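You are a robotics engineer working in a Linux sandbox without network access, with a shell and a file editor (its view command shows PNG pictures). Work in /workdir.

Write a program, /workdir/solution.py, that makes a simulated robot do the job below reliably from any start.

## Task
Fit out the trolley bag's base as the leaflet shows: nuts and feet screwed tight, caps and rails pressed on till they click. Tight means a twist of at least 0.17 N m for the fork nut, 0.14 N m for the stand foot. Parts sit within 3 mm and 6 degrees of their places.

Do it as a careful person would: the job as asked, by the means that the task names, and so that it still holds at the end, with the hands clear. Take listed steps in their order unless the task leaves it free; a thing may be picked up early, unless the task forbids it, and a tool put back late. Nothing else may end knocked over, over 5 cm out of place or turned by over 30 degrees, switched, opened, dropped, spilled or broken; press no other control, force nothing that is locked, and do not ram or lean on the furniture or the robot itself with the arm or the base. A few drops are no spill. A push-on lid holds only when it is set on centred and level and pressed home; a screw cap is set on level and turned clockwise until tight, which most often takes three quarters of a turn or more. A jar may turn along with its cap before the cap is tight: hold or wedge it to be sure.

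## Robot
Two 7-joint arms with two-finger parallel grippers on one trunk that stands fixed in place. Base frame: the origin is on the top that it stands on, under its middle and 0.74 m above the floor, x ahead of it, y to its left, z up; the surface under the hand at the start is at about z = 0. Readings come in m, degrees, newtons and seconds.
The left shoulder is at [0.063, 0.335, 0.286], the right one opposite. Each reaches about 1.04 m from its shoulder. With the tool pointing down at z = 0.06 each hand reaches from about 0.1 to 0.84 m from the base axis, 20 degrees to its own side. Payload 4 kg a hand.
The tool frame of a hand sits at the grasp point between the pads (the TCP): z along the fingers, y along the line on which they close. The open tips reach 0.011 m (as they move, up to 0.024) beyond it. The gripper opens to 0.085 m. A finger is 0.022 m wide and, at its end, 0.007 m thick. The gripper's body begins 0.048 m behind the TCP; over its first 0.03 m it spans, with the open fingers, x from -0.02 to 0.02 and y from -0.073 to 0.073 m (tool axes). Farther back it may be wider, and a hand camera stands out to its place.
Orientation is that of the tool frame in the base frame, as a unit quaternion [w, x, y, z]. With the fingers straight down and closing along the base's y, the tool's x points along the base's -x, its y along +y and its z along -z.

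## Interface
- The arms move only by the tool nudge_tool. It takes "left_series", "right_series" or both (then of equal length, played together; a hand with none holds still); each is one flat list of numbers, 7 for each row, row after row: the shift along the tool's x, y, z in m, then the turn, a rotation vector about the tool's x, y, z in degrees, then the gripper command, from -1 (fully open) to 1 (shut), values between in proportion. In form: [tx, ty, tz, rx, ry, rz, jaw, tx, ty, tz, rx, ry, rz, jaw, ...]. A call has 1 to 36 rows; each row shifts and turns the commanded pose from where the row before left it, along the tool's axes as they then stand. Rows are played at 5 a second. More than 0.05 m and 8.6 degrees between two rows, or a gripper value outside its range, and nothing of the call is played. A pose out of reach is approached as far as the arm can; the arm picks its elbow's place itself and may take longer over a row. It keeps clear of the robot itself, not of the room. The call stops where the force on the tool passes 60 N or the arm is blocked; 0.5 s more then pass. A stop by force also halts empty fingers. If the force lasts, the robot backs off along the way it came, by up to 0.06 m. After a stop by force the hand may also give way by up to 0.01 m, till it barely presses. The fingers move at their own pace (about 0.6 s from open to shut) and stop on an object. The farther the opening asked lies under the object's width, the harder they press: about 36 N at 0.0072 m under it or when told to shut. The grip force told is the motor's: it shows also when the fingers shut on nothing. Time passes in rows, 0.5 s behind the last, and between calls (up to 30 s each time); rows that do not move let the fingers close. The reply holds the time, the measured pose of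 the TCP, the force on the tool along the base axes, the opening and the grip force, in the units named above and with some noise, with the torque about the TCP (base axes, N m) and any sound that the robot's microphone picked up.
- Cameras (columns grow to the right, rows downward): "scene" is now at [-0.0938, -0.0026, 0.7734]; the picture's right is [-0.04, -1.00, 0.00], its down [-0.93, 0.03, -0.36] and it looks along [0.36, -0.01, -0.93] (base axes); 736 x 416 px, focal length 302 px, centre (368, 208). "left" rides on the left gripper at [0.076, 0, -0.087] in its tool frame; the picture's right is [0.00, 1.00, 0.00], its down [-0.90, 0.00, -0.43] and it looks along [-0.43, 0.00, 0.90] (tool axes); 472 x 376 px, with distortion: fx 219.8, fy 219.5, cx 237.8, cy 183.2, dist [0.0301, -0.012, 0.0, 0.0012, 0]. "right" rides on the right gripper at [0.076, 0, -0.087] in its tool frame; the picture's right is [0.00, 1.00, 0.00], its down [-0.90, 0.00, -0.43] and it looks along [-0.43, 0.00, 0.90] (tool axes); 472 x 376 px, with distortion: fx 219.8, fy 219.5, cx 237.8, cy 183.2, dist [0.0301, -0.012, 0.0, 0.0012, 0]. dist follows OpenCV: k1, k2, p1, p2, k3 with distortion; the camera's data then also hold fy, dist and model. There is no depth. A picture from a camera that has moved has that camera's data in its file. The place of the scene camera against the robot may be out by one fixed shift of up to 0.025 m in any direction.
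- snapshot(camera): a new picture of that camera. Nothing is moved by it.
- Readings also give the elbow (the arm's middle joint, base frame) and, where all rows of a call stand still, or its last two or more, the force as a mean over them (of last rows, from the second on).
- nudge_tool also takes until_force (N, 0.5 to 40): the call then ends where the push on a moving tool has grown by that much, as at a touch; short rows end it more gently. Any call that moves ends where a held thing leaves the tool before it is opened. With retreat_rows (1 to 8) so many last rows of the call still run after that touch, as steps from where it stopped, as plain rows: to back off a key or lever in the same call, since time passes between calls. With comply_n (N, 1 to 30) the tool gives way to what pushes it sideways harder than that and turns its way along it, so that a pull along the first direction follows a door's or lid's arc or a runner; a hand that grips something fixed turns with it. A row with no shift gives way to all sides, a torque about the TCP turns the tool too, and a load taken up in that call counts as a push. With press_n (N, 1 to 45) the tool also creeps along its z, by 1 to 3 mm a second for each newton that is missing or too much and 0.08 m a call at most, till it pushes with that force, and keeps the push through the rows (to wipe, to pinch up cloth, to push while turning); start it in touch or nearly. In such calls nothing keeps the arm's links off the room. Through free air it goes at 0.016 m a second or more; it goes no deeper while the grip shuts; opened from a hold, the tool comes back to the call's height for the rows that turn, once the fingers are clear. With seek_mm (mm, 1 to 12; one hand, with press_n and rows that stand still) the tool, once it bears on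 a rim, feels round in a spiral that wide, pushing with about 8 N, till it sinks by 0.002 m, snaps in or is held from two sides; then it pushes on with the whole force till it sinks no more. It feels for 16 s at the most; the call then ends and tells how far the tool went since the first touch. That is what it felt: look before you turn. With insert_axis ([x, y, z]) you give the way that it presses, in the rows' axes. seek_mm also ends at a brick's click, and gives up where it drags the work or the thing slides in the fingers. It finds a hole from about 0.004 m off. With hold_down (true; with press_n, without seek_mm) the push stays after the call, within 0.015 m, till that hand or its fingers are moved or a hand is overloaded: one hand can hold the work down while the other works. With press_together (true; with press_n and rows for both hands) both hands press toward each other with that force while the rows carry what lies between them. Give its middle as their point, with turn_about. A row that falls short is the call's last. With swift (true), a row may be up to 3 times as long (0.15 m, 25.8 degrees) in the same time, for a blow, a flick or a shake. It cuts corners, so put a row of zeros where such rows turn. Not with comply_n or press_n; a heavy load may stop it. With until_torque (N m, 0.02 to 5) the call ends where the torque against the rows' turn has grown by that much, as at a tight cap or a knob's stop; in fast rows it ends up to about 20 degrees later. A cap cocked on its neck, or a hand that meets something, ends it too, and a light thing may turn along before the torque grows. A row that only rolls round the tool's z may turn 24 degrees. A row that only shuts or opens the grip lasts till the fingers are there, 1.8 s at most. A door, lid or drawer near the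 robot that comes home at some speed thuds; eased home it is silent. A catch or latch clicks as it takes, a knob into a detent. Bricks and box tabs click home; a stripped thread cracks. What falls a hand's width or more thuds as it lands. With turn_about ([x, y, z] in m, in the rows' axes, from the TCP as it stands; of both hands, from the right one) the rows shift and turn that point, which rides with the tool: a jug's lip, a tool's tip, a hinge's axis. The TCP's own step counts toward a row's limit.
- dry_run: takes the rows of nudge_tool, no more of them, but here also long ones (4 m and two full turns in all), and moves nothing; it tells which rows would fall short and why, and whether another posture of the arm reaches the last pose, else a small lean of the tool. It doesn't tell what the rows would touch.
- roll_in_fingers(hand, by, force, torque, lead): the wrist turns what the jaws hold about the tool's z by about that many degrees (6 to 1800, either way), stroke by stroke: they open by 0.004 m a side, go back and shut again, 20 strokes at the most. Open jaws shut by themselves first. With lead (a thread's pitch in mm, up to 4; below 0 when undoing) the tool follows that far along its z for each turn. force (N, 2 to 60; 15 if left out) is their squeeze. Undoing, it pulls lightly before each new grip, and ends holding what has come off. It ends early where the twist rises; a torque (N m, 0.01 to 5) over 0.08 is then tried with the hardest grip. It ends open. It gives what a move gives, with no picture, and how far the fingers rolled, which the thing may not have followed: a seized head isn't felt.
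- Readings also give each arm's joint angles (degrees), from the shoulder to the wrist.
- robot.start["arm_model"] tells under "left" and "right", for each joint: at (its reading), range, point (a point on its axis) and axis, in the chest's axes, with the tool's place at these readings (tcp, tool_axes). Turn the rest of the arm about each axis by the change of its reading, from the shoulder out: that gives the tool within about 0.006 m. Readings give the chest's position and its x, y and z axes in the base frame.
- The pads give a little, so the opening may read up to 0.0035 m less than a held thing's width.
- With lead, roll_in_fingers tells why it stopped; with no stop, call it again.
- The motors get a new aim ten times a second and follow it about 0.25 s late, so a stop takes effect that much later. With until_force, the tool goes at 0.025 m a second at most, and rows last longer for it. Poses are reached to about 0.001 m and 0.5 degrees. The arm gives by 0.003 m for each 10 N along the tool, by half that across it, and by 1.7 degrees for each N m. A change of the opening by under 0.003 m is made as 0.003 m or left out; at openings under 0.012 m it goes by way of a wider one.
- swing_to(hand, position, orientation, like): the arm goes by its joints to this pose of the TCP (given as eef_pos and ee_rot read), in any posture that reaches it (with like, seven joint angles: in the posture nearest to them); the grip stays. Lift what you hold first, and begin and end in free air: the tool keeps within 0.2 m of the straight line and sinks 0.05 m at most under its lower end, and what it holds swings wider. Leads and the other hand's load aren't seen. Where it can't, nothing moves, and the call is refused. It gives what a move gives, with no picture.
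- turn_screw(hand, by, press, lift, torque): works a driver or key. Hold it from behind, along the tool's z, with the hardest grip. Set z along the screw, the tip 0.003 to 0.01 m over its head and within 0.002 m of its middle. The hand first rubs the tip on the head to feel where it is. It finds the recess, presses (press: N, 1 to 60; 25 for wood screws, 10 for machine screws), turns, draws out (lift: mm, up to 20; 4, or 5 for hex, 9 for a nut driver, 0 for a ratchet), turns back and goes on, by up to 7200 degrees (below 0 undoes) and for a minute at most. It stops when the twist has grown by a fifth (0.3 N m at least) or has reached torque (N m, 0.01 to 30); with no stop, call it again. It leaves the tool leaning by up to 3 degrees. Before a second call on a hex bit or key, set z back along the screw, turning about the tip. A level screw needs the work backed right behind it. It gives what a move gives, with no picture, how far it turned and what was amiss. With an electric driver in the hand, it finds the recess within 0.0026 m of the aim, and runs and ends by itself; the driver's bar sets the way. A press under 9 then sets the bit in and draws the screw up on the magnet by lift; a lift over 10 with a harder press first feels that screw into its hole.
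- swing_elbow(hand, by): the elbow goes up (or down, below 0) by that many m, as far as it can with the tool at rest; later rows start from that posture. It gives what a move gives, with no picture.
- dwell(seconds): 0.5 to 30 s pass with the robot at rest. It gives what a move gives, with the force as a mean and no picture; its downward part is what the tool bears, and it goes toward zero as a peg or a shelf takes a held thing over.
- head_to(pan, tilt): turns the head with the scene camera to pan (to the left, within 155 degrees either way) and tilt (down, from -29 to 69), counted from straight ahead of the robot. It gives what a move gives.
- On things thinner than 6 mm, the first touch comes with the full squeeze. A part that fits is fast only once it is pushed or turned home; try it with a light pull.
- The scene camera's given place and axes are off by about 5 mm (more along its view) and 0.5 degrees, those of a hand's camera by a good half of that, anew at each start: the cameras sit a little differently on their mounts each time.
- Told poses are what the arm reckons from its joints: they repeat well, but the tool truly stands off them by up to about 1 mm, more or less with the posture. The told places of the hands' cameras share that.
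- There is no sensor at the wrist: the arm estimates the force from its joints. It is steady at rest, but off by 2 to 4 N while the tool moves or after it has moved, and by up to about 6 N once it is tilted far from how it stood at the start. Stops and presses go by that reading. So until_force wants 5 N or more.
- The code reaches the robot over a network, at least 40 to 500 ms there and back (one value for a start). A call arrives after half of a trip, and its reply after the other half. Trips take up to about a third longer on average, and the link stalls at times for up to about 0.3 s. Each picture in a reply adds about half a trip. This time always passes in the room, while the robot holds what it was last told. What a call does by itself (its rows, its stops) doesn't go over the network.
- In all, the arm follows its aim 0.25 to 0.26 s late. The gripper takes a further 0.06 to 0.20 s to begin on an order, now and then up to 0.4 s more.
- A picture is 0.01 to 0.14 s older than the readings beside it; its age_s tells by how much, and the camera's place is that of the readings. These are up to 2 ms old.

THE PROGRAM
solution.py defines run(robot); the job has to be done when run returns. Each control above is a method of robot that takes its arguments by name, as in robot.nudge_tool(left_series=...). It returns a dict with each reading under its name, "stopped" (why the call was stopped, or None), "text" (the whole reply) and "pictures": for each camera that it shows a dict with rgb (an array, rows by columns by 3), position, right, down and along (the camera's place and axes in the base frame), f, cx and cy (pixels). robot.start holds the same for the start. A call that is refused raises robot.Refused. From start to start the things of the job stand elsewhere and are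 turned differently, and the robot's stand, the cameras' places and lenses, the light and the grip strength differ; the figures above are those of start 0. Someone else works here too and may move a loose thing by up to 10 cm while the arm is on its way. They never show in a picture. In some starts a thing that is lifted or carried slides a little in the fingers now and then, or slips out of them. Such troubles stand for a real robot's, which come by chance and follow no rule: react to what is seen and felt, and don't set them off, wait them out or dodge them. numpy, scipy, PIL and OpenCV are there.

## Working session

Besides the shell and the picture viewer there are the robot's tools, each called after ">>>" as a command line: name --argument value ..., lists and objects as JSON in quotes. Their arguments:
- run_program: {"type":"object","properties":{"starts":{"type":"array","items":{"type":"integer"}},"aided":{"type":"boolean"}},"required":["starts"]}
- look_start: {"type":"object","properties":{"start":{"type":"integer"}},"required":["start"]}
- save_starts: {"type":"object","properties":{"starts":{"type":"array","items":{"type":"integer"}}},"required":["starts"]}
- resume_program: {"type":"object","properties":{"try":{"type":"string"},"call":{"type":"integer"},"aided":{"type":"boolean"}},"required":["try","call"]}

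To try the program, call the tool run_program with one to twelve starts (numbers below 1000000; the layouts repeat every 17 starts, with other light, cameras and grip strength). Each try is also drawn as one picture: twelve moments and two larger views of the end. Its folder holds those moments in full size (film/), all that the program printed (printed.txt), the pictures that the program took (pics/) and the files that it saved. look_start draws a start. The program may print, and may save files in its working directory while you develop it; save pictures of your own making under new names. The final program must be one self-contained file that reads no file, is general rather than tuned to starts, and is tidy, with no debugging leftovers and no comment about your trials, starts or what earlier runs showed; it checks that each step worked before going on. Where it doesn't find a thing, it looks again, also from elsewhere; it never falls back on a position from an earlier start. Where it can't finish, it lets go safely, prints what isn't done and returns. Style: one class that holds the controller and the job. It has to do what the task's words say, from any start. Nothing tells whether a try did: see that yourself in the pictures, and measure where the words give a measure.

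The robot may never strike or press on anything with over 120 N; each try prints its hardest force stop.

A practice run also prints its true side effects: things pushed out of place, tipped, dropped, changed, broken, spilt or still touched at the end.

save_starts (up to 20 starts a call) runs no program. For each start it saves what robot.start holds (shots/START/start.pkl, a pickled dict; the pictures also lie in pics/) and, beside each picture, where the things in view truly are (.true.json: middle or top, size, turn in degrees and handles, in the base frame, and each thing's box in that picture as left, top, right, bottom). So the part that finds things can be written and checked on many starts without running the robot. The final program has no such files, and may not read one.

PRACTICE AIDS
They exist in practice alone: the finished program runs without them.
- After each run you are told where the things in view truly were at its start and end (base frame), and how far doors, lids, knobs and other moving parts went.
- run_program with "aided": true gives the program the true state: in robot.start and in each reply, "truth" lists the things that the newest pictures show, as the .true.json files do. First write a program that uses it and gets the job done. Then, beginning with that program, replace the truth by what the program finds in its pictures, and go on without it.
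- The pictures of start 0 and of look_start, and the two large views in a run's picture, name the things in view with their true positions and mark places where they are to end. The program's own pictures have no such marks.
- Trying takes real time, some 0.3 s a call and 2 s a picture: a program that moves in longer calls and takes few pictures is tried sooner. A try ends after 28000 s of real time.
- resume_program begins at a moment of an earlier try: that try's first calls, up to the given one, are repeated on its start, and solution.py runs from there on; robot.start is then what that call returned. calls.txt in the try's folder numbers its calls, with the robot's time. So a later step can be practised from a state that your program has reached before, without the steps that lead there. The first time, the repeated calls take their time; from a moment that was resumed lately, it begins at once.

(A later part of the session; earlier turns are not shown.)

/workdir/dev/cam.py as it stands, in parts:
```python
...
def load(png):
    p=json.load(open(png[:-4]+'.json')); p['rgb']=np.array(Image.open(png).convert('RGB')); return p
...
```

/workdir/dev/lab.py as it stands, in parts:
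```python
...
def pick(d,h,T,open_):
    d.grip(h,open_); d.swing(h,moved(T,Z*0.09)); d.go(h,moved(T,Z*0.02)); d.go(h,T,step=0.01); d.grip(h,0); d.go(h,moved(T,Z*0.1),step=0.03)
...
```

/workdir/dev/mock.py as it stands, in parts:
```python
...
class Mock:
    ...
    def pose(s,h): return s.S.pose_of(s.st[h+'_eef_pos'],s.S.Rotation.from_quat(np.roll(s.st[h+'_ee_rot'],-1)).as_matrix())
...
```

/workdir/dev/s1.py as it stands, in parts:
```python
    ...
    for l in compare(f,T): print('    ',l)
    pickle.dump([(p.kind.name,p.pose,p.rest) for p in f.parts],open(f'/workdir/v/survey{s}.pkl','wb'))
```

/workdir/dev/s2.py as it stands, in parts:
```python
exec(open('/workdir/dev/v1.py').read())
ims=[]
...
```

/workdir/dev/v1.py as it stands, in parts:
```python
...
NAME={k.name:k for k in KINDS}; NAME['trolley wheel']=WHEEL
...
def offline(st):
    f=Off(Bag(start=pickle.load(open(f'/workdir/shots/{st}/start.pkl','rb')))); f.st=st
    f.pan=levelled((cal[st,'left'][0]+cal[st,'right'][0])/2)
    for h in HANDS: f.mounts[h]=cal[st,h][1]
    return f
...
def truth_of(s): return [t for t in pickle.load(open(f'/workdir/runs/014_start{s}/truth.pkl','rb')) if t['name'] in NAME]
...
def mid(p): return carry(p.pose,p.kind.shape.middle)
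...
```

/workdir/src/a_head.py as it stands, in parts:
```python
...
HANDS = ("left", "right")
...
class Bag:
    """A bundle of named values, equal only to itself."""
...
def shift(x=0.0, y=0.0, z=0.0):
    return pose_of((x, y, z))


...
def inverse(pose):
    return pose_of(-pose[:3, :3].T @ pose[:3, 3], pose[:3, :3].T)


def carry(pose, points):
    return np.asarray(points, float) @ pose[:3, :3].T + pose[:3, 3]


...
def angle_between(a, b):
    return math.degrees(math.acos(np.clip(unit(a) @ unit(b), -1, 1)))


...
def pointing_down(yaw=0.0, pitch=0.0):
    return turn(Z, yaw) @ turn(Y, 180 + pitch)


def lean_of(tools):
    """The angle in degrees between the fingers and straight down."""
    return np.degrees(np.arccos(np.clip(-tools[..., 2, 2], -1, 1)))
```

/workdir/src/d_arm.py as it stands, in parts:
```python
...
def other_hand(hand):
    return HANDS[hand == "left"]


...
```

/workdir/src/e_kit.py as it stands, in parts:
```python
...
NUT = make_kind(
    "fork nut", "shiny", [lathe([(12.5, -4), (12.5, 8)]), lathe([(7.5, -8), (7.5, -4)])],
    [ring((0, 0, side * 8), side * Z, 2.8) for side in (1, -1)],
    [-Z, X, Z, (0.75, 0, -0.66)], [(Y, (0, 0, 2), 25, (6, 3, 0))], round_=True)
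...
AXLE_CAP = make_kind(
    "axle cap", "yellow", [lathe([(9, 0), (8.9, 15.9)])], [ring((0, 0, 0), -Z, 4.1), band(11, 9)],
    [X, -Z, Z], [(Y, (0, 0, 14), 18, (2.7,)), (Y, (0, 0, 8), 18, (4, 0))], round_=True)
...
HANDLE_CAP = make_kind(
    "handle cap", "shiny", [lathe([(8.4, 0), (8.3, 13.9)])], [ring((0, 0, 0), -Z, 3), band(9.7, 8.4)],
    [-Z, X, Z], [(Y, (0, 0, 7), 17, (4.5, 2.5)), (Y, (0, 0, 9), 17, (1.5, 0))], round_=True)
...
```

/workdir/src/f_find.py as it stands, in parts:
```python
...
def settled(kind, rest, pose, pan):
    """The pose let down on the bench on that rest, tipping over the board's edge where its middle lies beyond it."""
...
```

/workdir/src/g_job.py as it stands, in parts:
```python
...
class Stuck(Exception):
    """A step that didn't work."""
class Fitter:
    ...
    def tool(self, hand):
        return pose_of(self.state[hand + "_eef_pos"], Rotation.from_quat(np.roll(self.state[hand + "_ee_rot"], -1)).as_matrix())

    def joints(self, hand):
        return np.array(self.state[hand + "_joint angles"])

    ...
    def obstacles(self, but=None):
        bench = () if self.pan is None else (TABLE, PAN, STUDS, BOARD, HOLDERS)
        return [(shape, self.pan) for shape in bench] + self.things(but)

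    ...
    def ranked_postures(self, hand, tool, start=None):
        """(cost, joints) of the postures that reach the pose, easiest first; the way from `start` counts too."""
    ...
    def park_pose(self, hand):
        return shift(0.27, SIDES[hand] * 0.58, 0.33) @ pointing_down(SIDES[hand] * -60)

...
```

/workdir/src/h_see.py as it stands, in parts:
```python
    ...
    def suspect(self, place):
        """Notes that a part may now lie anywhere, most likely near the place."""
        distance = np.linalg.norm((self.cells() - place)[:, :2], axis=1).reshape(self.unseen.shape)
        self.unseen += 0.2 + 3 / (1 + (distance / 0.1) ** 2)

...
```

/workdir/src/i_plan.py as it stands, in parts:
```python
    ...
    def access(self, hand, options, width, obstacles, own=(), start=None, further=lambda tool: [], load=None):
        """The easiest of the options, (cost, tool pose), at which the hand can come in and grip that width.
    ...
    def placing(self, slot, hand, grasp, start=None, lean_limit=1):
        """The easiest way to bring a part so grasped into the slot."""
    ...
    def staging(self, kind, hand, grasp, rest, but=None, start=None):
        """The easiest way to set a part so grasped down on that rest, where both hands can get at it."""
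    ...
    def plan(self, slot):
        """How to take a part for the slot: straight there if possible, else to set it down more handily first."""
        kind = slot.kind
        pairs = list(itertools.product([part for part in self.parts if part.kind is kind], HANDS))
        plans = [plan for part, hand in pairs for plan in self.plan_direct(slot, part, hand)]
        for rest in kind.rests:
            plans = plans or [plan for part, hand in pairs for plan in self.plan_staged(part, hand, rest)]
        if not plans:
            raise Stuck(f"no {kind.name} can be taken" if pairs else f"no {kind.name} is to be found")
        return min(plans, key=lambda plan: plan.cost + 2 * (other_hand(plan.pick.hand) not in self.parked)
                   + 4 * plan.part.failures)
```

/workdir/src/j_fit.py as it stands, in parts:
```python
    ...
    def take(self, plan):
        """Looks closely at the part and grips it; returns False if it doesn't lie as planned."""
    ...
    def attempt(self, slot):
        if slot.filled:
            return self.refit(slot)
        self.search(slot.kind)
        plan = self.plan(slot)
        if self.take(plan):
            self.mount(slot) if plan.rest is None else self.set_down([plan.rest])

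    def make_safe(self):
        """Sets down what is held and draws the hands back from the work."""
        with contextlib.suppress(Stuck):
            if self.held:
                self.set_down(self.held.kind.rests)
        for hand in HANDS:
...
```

```bash
cd /workdir && python3 - <<'EOF'
p='src/j_fit.py'; s=open(p).read()
s=s.replace('''        plan = self.plan(slot)
        if self.take(plan):
''','''        plan = self.plan(slot)
        if not plan:
            parts = [part for part in self.parts if part.kind is slot.kind]
            for part in parts:
                self.parts.remove(part)
                self.suspect(part.pose[:3, 3])
            raise Stuck(f"no {slot.kind.name} can be taken" if parts else f"no {slot.kind.name} is to be found")
        if self.take(plan):
''')
open(p,'w').write(s)
p='src/i_plan.py'; s=open(p).read()
s=s.replace('''        if not plans:
            raise Stuck(f"no {kind.name} can be taken" if pairs else f"no {kind.name} is to be found")
        return min(plans, key=lambda plan: plan.cost + 2 * (other_hand(plan.pick.hand) not in self.parked)
                   + 4 * plan.part.failures)
''','''        return min(plans, default=None,
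                   key=lambda plan: plan.cost + 2 * (other_hand(plan.pick.hand) not in self.parked) + 4 * plan.part.failures)
''')
open(p,'w').write(s)
EOF
cat > dev/p1.py <<'EOF'
exec(open('/workdir/dev/v1.py').read())
def put(f,h,T,q):
    f.state[h+'_joint angles']=list(q); o=other_hand(h); f.parked={o}; f.state[o+'_joint angles']=list(f.ranked_postures(o,f.park_pose(o))[0][1])
for s in map(int,sys.argv[1:]):
    f=offline(s); T=truth_of(s); t0=time.time()
    f.parts=[Bag(kind=NAME[n],pose=p,rest=r,failures=0) for n,p,r in pickle.load(open(f'/workdir/v/survey{s}.pkl','rb'))]
    f.parts=[p for p in f.parts if p.kind is HANDLE_CAP or any(NAME[t['name']] is p.kind and np.linalg.norm(mid(p)-t['centre'])<.01 for t in T)]
    if s==12: f.parts.append(Bag(kind=NUT,pose=shift(.017,.41,.008),rest=-Z,failures=0))
    put(f,'left',None,f.ranked_postures('left',f.park_pose('left'))[0][1]); out=[]
    for slot in f.slots:
        for k in range(3):
            t=time.time(); pl=f.plan(slot)
            if not pl: out.append(f'!!{slot.kind.name}{slot.side}:NONE {[mid(p).round(3) for p in f.parts if p.kind is slot.kind]}'); break
            h=pl.pick.hand; put(f,h,pl.pick.tool,pl.pick.joints); f.parts.remove(pl.part)
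            d=f"{slot.kind.name.split()[-1]}{'LR'[slot.side<0]}:{h[0]} c{pl.cost:.0f} l{lean_of(pl.pick.tool):.0f} m{(pl.pick.opening-pl.grasp.width)*1000:.0f}"
            if pl.rest is None:
                p=f.placing(slot,h,pl.grasp,f.joints(h)); put(f,h,p.tool,p.joints); out.append(d+f'/{(p.opening-pl.grasp.width)*1000:.0f} {time.time()-t:.1f}s'); break
            st=f.staging(slot.kind,h,pl.grasp,pl.rest,start=f.joints(h)); put(f,h,st.tool,st.joints); P=st.tool@inverse(pl.grasp.pose)
            rest=max(slot.kind.twins[:,:3,:3]@pl.rest,key=lambda r:-(P[:3,:3]@r)[2])
            out.append(d+f" STAGE{(carry(inverse(f.pan)@P,slot.kind.shape.middle)*1000).round()} l{lean_of(st.tool):.0f} tip{angle_between(P[:3,:3]@rest,-Z):.0f} {time.time()-t:.1f}s")
            f.parts.append(Bag(kind=slot.kind,pose=settled(slot.kind,rest,P,f.pan),rest=rest,failures=0))
        slot.filled=slot.done=True
        if slot.kind is AXLE_CAP:
            axle = f.pan @ shift(0.062, slot.side * 0.106, 0.035)
            options = [(abs(pitch) / 8, axle @ pointing_down(yaw, pitch) @ shift(z=-0.01)) for yaw in (0, 180) for pitch in (0, 20, -20)]
            out.append('sq'+''.join(h[0] for h in HANDS if f.access(h,options,0.078,f.obstacles())))
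    print(s,f'{time.time()-t0:.0f}s',' | '.join(out))
EOF
export OMP_NUM_THREADS=1 OPENBLAS_NUM_THREADS=1; python3 dev/p1.py 2 3 4 5 6 8 > v/o1.txt 2>&1 & python3 dev/p1.py 10 11 12 13 15 16 > v/o2.txt 2>&1; wait; cat v/o1.txt v/o2.txt
```

```text
2 19s forkL:l c2 l0 m16/16 0.5s | forkR:r c2 l1 m16/16 0.2s | nutL:r c5 l8 m16 STAGE[-85. 215. -20.] l8 tip0 5.5s | nutL:r c0 l0 m16/16 1.7s | nutR:r c6 l15 m16 STAGE[  20. -215.  -20.] l15 tip0 1.4s | nutR:r c2 l0 m16/16 0.3s | wheelL:r c1 l0 m16/16 0.5s | wheelR:r c1 l1 m16/16 0.1s | pinL:r c5 l0 m16/6 0.7s | pinR:r c4 l1 m16/6 0.3s | capL:r c5 l0 m16/8 0.4s | sqlr | capR:r c4 l15 m16 STAGE[185. -70. -19.] l0 tip0 0.9s | capR:l c4 l0 m16/8 0.2s | sqlr | footL:l c1 l1 m16/16 0.5s | footR:l c12 l33 m16 STAGE[185. -70.   3.] l58 tip2 1.4s | footR:l c3 l0 m16/16 0.1s | railL:l c2 l1 m16/16 0.3s | railR:l c2 l1 m16/16 0.1s | handleL:r c2 l7 m16/16 0.3s | capL:r c1 l0 m16/16 0.7s | capR:r c11 l30 m16 STAGE[  20. -215.  -21.] l30 tip0 2.1s | capR:r c3 l0 m16/16 0.2s
3 15s forkL:l c1 l0 m16/16 0.2s | forkR:l c2 l0 m16/16 0.1s | nutL:l c3 l0 m16/16 1.2s | nutR:l c3 l8 m16 STAGE[150.   0. -20.] l8 tip0 1.1s | nutR:l c0 l0 m16/16 0.2s | wheelL:l c1 l0 m16/16 1.3s | wheelR:l c1 l1 m16/16 0.6s | pinL:l c5 l1 m16/6 0.3s | pinR:l c4 l0 m16/6 0.2s | capL:l c2 l0 m16/8 0.2s | sqlr | capR:l c3 l0 m16/8 0.1s | sqlr | footL:r c3 l0 m16/16 0.2s | footR:l c11 l48 m16 STAGE[150.   0.   3.] l45 tip0 1.1s | footR:l c1 l0 m16/16 0.1s | railL:l c16 l7 m16 STAGE[ 130. -350.  -12.] l45 tip45 3.8s | railL:l c3 l0 m16/16 0.3s | railR:l c15 l4 m16 STAGE[ -85. -215.  -12.] l45 tip45 2.1s | railR:l c2 l0 m16/16 0.1s | handleL:r c2 l1 m16/16 0.1s | capL:r c1 l0 m16/16 0.3s | capR:r c9 l30 m16 STAGE[150.  -0. -21.] l30 tip0 1.5s | capR:r c1 l0 m16/16 0.1s
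4 13s forkL:l c3 l0 m16/16 0.3s | forkR:l c2 l0 m16/16 0.1s | nutL:l c1 l0 m16 STAGE[  20. -215.  -20.] l0 tip0 3.2s | nutL:r c3 l0 m16/16 0.3s | nutR:l c9 l29 m16 STAGE[185.  70. -20.] l30 tip0 2.2s | nutR:l c1 l0 m16/16 0.1s | wheelL:l c1 l1 m16/16 0.7s | wheelR:l c0 l1 m16/16 0.6s | pinL:l c6 l1 m16/6 0.3s | pinR:l c5 l0 m16/6 0.2s | capL:l c2 l1 m16/8 0.2s | sqlr | capR:l c4 l15 m16/8 0.1s | sqlr | footL:r c3 l1 m16/16 0.2s | footR:r c6 l23 m16 STAGE[185.  70.   3.] l22 tip0 0.8s | footR:r c1 l0 m16/16 0.1s | railL:l c3 l0 m16/16 0.3s | railR:l c2 l0 m16/16 0.2s | handleL:r c4 l10 m16/16 0.1s | capL:r c4 l15 m16 STAGE[185.  70. -21.] l15 tip0 1.8s | capL:r c1 l0 m16/16 0.2s | capR:l c5 l0 m16/16 0.4s
5 13s forkL:r c1 l1 m16/16 0.5s | forkR:l c4 l0 m16/16 0.3s | nutL:l c3 l14 m16 STAGE[  20. -215.  -20.] l8 tip0 4.5s | nutL:l c0 l0 m16/16 0.8s | nutR:r c12 l12 m16 STAGE[-20.   0.  10.] l52 tip15 3.1s | nutR:r c1 l0 m16/16 0.4s | wheelL:r c1 l0 m16/16 0.1s | wheelR:r c1 l0 m16/16 0.1s | pinL:r c6 l15 m16/6 0.5s | pinR:r c5 l15 m16/6 0.3s | capL:r c4 l15 m16/8 0.3s | sqlr | capR:r c3 l0 m16/8 0.1s | sqlr | footL:r c1 l1 m16/16 0.4s | footR:l c3 l1 m16/16 0.2s | railL:l c2 l1 m16/16 0.3s | railR:l c3 l9 m16/16 0.2s | handleL:r c4 l6 m16/16 0.3s | capL:r c1 l0 m16/16 0.4s | capR:l c3 l0 m16/16 0.2s
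6 9s forkL:l c1 l0 m16/16 0.4s | forkR:l c2 l0 m16/16 0.1s | nutL:l c3 l8 m16 STAGE[ 20. 215. -20.] l8 tip0 2.6s | nutL:l c1 l0 m16/16 0.4s | nutR:l c15 l15 m12 STAGE[-20.   0.  11.] l52 tip38 1.7s | nutR:l c1 l0 m16/16 0.2s | wheelL:l c1 l0 m16/16 0.1s | wheelR:l c0 l0 m16/16 0.1s | pinL:l c5 l0 m16/6 0.5s | pinR:l c5 l1 m16/6 0.3s | capL:l c2 l0 m16/8 0.2s | sqlr | capR:r c5 l0 m16/8 0.1s | sqlr | footL:r c1 l0 m16/16 0.3s | footR:r c3 l1 m16/16 0.1s | railL:l c2 l0 m16/16 0.3s | railR:l c2 l0 m16/16 0.2s | handleL:r c2 l0 m16/16 0.1s | capL:r c1 l0 m16/16 0.5s | capR:l c4 l8 m16 STAGE[ 130. -250.  -21.] l8 tip0 0.9s | capR:l c0 l0 m16/16 0.1s
8 16s forkL:l c2 l0 m16/16 0.3s | forkR:l c2 l0 m16/16 0.1s | nutL:l c2 l1 m16/16 1.5s | nutR:l c7 l30 m16 STAGE[-20.   0.   8.] l30 tip0 2.8s | nutR:l c1 l0 m16/16 0.5s | wheelL:l c1 l1 m16/16 0.7s | wheelR:l c0 l0 m16/16 0.6s | pinL:l c5 l0 m16/6 0.4s | pinR:l c4 l0 m16/6 0.3s | capL:l c5 l15 m16/8 0.2s | sqlr | capR:l c5 l0 m16/8 0.1s | sqlr | footL:r c3 l1 m16/16 0.3s | footR:l c10 l35 m16 STAGE[33.  0. 15.] l35 tip0 1.7s | footR:l c14 l23 m16 STAGE[ 130. -350.    6.] l58 tip17 1.7s | footR:l c3 l0 m16/16 0.1s | railL:l c4 l1 m16/16 0.4s | railR:l c2 l0 m16/16 0.2s | handleL:r c2 l6 m16/16 0.2s | capL:l c4 l0 m16 STAGE[ -85. -215.  -21.] l0 tip0 1.8s | capL:r c3 l0 m16/16 0.3s | capR:l c11 l45 m16 STAGE[ 130. -350.  -21.] l45 tip0 1.2s | capR:l c2 l0 m16/16 0.1s
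10 17s forkL:l c2 l0 m16/16 0.3s | forkR:l c2 l0 m16/16 0.1s | nutL:l c1 l1 m16/16 0.9s | nutR:l c3 l2 m16/16 0.2s | wheelL:l c1 l0 m16/16 0.4s | wheelR:l c0 l0 m16/16 0.1s | pinL:l c5 l0 m16/6 0.8s | pinR:l c5 l0 m16/6 0.3s | capL:l c6 l15 m16/8 0.3s | sqlr | !!axle cap-1:NONE [] | sqlr | footL:l c1 l1 m16/16 0.6s | footR:r c3 l0 m16/16 0.2s | railL:l c2 l1 m16/16 0.4s | railR:l c4 l10 m16/16 0.2s | handleL:l c8 l31 m16 STAGE[ 130. -250.  -11.] l38 tip0 2.3s | handleL:l c1 l0 m16/16 0.1s | capL:l c6 l23 m16 STAGE[ 130. -250.  -21.] l22 tip0 6.1s | capL:l c1 l0 m16/16 0.5s | !!handle cap-1:NONE [array([0.159, 0.285, 0.008])]
11 31s forkL:l c2 l7 m16/16 0.5s | forkR:r c3 l15 m16/16 0.2s | nutL:r c6 l15 m16 STAGE[185.  70. -20.] l15 tip0 4.0s | nutL:r c1 l0 m16/16 1.7s | nutR:l c5 l9 m16 STAGE[ 130. -250.  -20.] l8 tip0 2.2s | nutR:l c0 l0 m16/16 0.3s | wheelL:l c1 l1 m16/16 0.2s | wheelR:l c0 l0 m16/16 0.1s | pinL:l c5 l1 m16/6 0.4s | pinR:l c5 l15 m16/6 0.2s | capL:l c2 l0 m16/8 0.2s | sqlr | capR:l c6 l15 m16 STAGE[185.  70. -19.] l0 tip0 0.8s | capR:l c2 l2 m16/8 0.1s | sqlr | footL:l c1 l1 m16 STAGE[  20. -215.    3.] l0 tip0 3.0s | footL:r c2 l0 m16/16 0.2s | footR:l c7 l30 m16 STAGE[185.  70.   3.] l30 tip0 2.4s | footR:l c1 l0 m16/16 0.1s | railL:l c3 l0 m16/16 0.4s | railR:l c17 l3 m16 STAGE[-20.   0.  16.] l45 tip45 4.4s | railR:l c16 l7 m16 STAGE[-20.   0.  17.] l45 tip45 2.8s | railR:l c2 l0 m16/16 0.1s | handleL:l c2 l1 m16/16 0.1s | capL:l c3 l0 m16/16 0.4s | capR:r c14 l15 m16 STAGE[185.  70. -18.] l45 tip30 2.3s | capR:r c14 l15 m16 STAGE[185.  70. -19.] l52 tip23 3.2s | capR:r c3 l0 m16/16 0.2s
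12 12s forkL:l c2 l1 m16/16 0.4s | forkR:r c3 l8 m16/16 0.2s | nutL:l c5 l1 m16/16 1.2s | nutR:l c11 l30 m16 STAGE[62.  0.  8.] l30 tip0 2.0s | nutR:l c1 l0 m16/16 0.1s | wheelL:l c1 l0 m16/16 0.1s | wheelR:l c0 l1 m16/16 0.1s | pinL:l c5 l1 m16/6 0.5s | pinR:l c5 l15 m16/6 0.2s | capL:l c2 l1 m16/8 0.3s | sqlr | capR:l c6 l15 m12/8 0.1s | sqlr | footL:l c1 l0 m16 STAGE[  20. -215.    3.] l0 tip0 1.4s | footL:r c2 l0 m16/16 0.2s | footR:r c4 l16 m16 STAGE[185.  70.   3.] l15 tip0 0.8s | footR:r c1 l0 m16/16 0.1s | railL:l c3 l1 m16/16 0.3s | railR:l c3 l10 m16/16 0.2s | handleL:l c2 l0 m16/16 0.1s | capL:r c3 l0 m16/16 1.1s | capR:l c5 l8 m16 STAGE[ 130. -250.  -21.] l8 tip0 2.3s | capR:l c0 l0 m16/16 0.1s
13 13s forkL:l c2 l1 m16/16 0.4s | forkR:r c3 l8 m16/16 0.3s | nutL:r c1 l0 m16/12 0.8s | nutR:r c7 l15 m16 STAGE[185. -70. -20.] l15 tip0 1.1s | nutR:r c0 l0 m16/12 0.2s | wheelL:r c3 l1 m16/16 0.3s | wheelR:r c1 l0 m16/16 0.2s | pinL:r c5 l1 m16/6 0.4s | pinR:r c5 l0 m16/6 0.2s | capL:r c3 l1 m16/8 0.2s | sqlr | capR:r c7 l15 m12/8 0.1s | sqlr | footL:l c3 l1 m16/16 1.0s | footR:l c4 l8 m16 STAGE[-85. 215.   3.] l8 tip0 1.8s | footR:l c2 l0 m16/16 0.1s | railL:l c2 l0 m16/16 0.3s | railR:l c15 l8 m16 STAGE[130. 250. -12.] l45 tip45 3.3s | railR:l c2 l0 m16/16 0.1s | handleL:r c2 l0 m16/16 0.2s | capL:r c2 l0 m16/16 0.5s | capR:r c9 l22 m16 STAGE[  20. -215.  -21.] l22 tip0 1.5s | capR:r c3 l0 m16/16 0.1s
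15 10s forkL:l c2 l0 m16/16 0.4s | forkR:l c2 l1 m16/16 0.1s | nutL:l c2 l0 m16/16 0.8s | nutR:l c8 l30 m16 STAGE[-20.   0.   8.] l30 tip0 2.8s | nutR:l c1 l0 m16/16 0.2s | wheelL:l c1 l1 m16/16 0.1s | wheelR:l c1 l0 m16/16 0.1s | pinL:l c5 l1 m16/6 0.5s | pinR:l c5 l15 m16/6 0.2s | capL:l c2 l1 m16/8 0.3s | sqlr | capR:l c6 l15 m16/8 0.1s | sqlr | footL:r c3 l0 m16/16 0.3s | footR:l c3 l1 m16/16 0.2s | railL:l c3 l0 m16/16 0.4s | railR:l c4 l10 m16/16 0.2s | handleL:l c2 l1 m16/16 0.1s | capL:l c3 l0 m16/16 0.5s | capR:l c14 l30 m16 STAGE[ 130. -250.  -20.] l52 tip8 2.0s | capR:l c3 l0 m16/16 0.2s
16 23s forkL:l c3 l0 m16/16 0.4s | forkR:l c5 l0 m16/16 0.4s | nutL:l c8 l27 m12 STAGE[  20. -215.  -16.] l22 tip0 2.4s | nutL:l c15 l40 m6 STAGE[-20.   0.   8.] l53 tip0 2.4s | nutL:l c3 l0 m16/16 0.1s | !!fork nut-1:NONE [] | wheelL:l c1 l1 m16/16 0.1s | wheelR:l c1 l1 m16/16 0.1s | pinL:l c5 l1 m16/6 0.5s | pinR:l c7 l15 m12/6 0.2s | capL:l c2 l0 m16/8 0.3s | sqlr | capR:l c6 l15 m16 STAGE[185.  70. -19.] l0 tip0 0.8s | capR:l c2 l0 m16/8 0.1s | sqlr | footL:r c3 l0 m16/16 0.3s | footR:l c3 l1 m16/16 0.2s | railL:l c3 l1 m16/16 0.5s | railR:l c4 l1 m12/16 0.3s | handleL:r c5 l9 m16 STAGE[ 130. -250.  -11.] l8 tip0 1.5s | handleL:r c2 l0 m16/16 0.1s | capL:r c9 l38 m16 STAGE[ 130. -250.  -21.] l38 tip0 7.3s | capL:r c1 l0 m16/16 0.9s | capR:l c15 l29 m16 STAGE[ 130. -250.  -19.] l52 tip23 3.4s | capR:l c2 l0 m16/16 0.4s
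```

```bash
cd /workdir && ls && ls src dev runs && wc -l src/* && cat mk.sh && cat src/a_head.py src/b_shape.py
```

```text
dev
lay.py
mk.sh
mont.py
ms.py
pics
runs
shots
solution.py
src
start0
tab.py
v
dev:
armconst.py
base.py
cam.py
e1.py
e10.py
e2.py
e3.py
e4.py
e5.py
e6.py
e7.py
e8.py
e9.py
k1.py
lab.py
m1.py
m10.py
m2.py
m3.py
m4.py
m5.py
m6.py
m7.py
m8.py
m9.py
mock.py
p1.py
s1.py
s2.py
s3.py
t1.py
v1.py
v10.py
v2.py
v3.py
v4.py
v5.py
v6.py
v7.py
v8.py
v9.py
vis.py

runs:
002_start1
003_start0
004_start0
005_start0
006_start0
007_start0
008_start0
008_start17
009_start0
010_start0
011_start0
012_start0
013_start0
014_start10
014_start11
014_start12
014_start13
014_start15
014_start16
014_start2
014_start3
014_start4
014_start5
014_start6
014_start8

src:
a_head.py
b_shape.py
c_vision.py
d_arm.py
e_kit.py
f_find.py
g_job.py
h_see.py
i_plan.py
j_fit.py
z_run.py
  108 src/a_head.py
  108 src/b_shape.py
  146 src/c_vision.py
   79 src/d_arm.py
  117 src/e_kit.py
  268 src/f_find.py
  238 src/g_job.py
  259 src/h_see.py
  122 src/i_plan.py
  263 src/j_fit.py
    3 src/z_run.py
 1711 total
#!/bin/sh
# mk.sh [eN]: the program alone, or with the debugging layer and an experiment behind it
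if [ -z "$1" ]; then cat src/[a-z]_*.py | grep -v '#D$' > solution.py; else cat src/[a-y]_*.py dev/armconst.py dev/dbg.py dev/$1.py > solution.py; fi
"""Fits out the trolley bag's base as its leaflet shows.

Lengths are in metres. A pose is a 4x4 matrix; a part's own z is its upright or its axis.
"""
import contextlib
import functools
import itertools
import math
import re

import cv2
import numpy as np
from scipy.linalg import block_diag
from scipy.spatial import ConvexHull
from scipy.spatial.transform import Rotation

MM = 0.001
X, Y, Z = np.eye(3)
HANDS = ("left", "right")
SIDES = {"left": 1, "right": -1}


class Bag:
    """A bundle of named values, equal only to itself."""

    def __init__(self, **values):
        self.__dict__.update(values)


# ---------------------------------------------------------------- poses

def unit(v):
    v = np.asarray(v, float)
    return v / np.linalg.norm(v, axis=-1, keepdims=True)


def rotation(vector):
    return cv2.Rodrigues(np.asarray(vector, float))[0]


def rotation_vector(matrix):
    return Rotation.from_matrix(matrix[:3, :3]).as_rotvec()


def pose_of(position=(0, 0, 0), axes=None):
    pose = np.eye(4)
    pose[:3, 3] = position
    if axes is not None:
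        pose[:3, :3] = axes
    return pose


def shift(x=0.0, y=0.0, z=0.0):
    return pose_of((x, y, z))


def turn(axis, degrees):
    return pose_of(axes=rotation(unit(axis) * math.radians(degrees)))


def inverse(pose):
    return pose_of(-pose[:3, :3].T @ pose[:3, 3], pose[:3, :3].T)


def carry(pose, points):
    return np.asarray(points, float) @ pose[:3, :3].T + pose[:3, 3]


def moved(pose, vector):
    return pose_of(pose[:3, 3] + vector, pose[:3, :3])


def twisted(pose, twist):
    """The pose shifted by twist[:3] and turned about its origin by twist[3:], in outer axes."""
    return pose_of(pose[:3, 3] + twist[:3], rotation(twist[3:]) @ pose[:3, :3])


def angle_between(a, b):
    return math.degrees(math.acos(np.clip(unit(a) @ unit(b), -1, 1)))


def apart(a, b):
    """Distance and angle in degrees between two poses."""
    cosine = (np.trace(a[:3, :3].T @ b[:3, :3]) - 1) / 2
    return np.linalg.norm(a[:3, 3] - b[:3, 3]), math.degrees(math.acos(np.clip(cosine, -1, 1)))


def heading(vector):
    return math.degrees(math.atan2(vector[1], vector[0]))


def aligning(a, b):
    """The least turn that takes direction a to direction b."""
    axis = np.cross(a, b)
    if np.linalg.norm(axis) < 1e-9:
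        axis = np.cross(a, X if abs(unit(a)[0]) < 0.9 else Y)
    return turn(axis, angle_between(a, b))


def pointing_down(yaw=0.0, pitch=0.0):
    return turn(Z, yaw) @ turn(Y, 180 + pitch)


def lean_of(tools):
    """The angle in degrees between the fingers and straight down."""
    return np.degrees(np.arccos(np.clip(-tools[..., 2, 2], -1, 1)))


# ---------------------------------------------------------------- shapes, as unions of convex pieces

def box(x0, x1, y0, y1, z0, z1):
    return np.array(list(itertools.product((x0, x1), (y0, y1), (z0, z1))), float) * MM


def lathe(profile, x=0.0, y=0.0, sides=32):
    """A convex body of revolution from (radius, height) pairs in mm."""
    angles = np.arange(sides) * 2 * np.pi / sides
    return np.array([(x + r * math.cos(a), y + r * math.sin(a), z) for r, z in profile for a in angles]) * MM


def rounded_box(half_x, half_y, radius, levels):
    """A slab with round upright corners; levels are (inset, height) pairs in mm."""
    points = []
    for (inset, z), quarter, step in itertools.product(levels, range(4), range(7)):
        a, middle = (quarter + step / 6) * np.pi / 2, (quarter + 0.5) * np.pi / 2
        points.append((math.copysign(half_x - radius, math.cos(middle)) + (radius - inset) * math.cos(a),
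                       math.copysign(half_y - radius, math.sin(middle)) + (radius - inset) * math.sin(a), z))
    return np.array(points) * MM


def ring(centre, normal, radius):
    """The rim of a hole or of a coloured disc, in mm."""
    return np.array(centre, float) * MM, np.array(normal, float), radius * MM, False


def band(height, radius):
    """A groove or a change of colour round a body of revolution, in mm."""
    return Z * height * MM, Z, radius * MM, True


def make_shape(pieces, rings=(), spacing=1.5, crease=50):
    """Bounding planes of each piece, and points along all edges with the normals of their two faces."""
    planes, rows = [], []
    for points in pieces:
        hull = ConvexHull(points)
        planes.append(np.unique(hull.equations.round(6) + 0.0, axis=0))
        for face, neighbours in enumerate(hull.neighbors):
            for corner, other in enumerate(neighbours):
                n1, n2 = hull.equations[face, :3], hull.equations[other, :3]
                if other > face and n1 @ n2 < 0.9999:
                    a, b = points[np.delete(hull.simplices[face], corner)]
                    length = np.linalg.norm(b - a)
                    count = max(1, round(length / (spacing * MM)))
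                    rows += [np.r_[a + (b - a) * (k + 0.5) / count, (b - a) / length, n1, n2,
                                   angle_between(n1, n2) > crease, length / count] for k in range(count)]
    for centre, normal, radius, radial in rings:
        u = aligning(Z, normal)[:3, 0]
        v = np.cross(normal, u)
        count = max(12, round(2 * np.pi * radius / (spacing * MM)))
        for a in np.arange(count) * 2 * np.pi / count:
            spoke = u * math.cos(a) + v * math.sin(a)
            face = spoke if radial else normal
            rows.append(np.r_[centre + radius * spoke, np.cross(normal, spoke), face, face, 1, 2 * np.pi * radius / count])
    rows = np.array(rows)
    corners = np.vstack(pieces)
    middle = (corners.min(0) + corners.max(0)) / 2
    return Bag(pieces=pieces, planes=planes, low=corners.min(0), high=corners.max(0), points=rows[:, :3], tangents=rows[:, 3:6], face1=rows[:, 6:9],
               face2=rows[:, 9:12], sharp=rows[:, 12] > 0, lengths=rows[:, 13], corners=corners, middle=middle,
               radius=np.linalg.norm(corners - middle, axis=1).max())


def skin(pieces, spacing):
    """Points all over the surface of convex pieces, about so many mm apart."""
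    points = []
    for piece in pieces:
        for a, b, c in piece[ConvexHull(piece).simplices]:
            count = math.ceil(max(np.linalg.norm([b - a, c - a, c - b], axis=1)) / (0.6 * spacing * MM))
            shares = np.argwhere(np.tri(count + 1)[::-1]) / count
            points.append(a + shares @ [b - a, c - a])
    points = np.vstack(points)
    middle = points.mean(0)
    points = points[np.argsort(-np.linalg.norm(points - middle, axis=1))]
    return points[np.unique((points / (spacing * MM)).round(), axis=0, return_index=True)[1]]


def first_hit(shape, eye, rays):
    """Where eye + t * ray first enters the shape (t; infinite for a miss), in the shape's frame."""
    best, towards = np.full(len(rays), np.inf), shape.middle - eye
    near = np.flatnonzero(towards @ towards - (unit(rays) @ towards) ** 2 < shape.radius ** 2)
    for planes in shape.planes:
        slope = rays[near] @ planes[:, :3].T
        slope[np.abs(slope) < 1e-12] = 1e-12
        t = -(planes[:, :3] @ eye + planes[:, 3]) / slope
        enter, leave = np.where(slope < 0, t, -np.inf).max(1), np.where(slope > 0, t, np.inf).min(1)
        best[near] = np.where((enter < leave) & (leave > 0), np.minimum(best[near], enter), best[near])
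    return best


def clearance(shape, points):
    """A lower bound of each point's distance from the shape; below zero inside it."""
    return np.min([(points @ planes[:, :3].T + planes[:, 3]).max(1) for planes in shape.planes], axis=0)


def gap_to(shape, pose, points, within):
    """The least clearance of the points from a placed shape, if under `within`."""
    local = (points - pose[:3, 3]) @ pose[:3, :3]
    near = local[((local > shape.low - within) & (local < shape.high + within)).all(1)]
    return min(within, clearance(shape, near).min()) if len(near) else within


def along_segment(a, b, points):
    """Each point's distance from the segment between a and b."""
    share = np.clip((points - a) @ (b - a) / ((b - a) @ (b - a)), 0, 1)
    return np.linalg.norm(points - a - share[:, None] * (b - a), axis=1)
```

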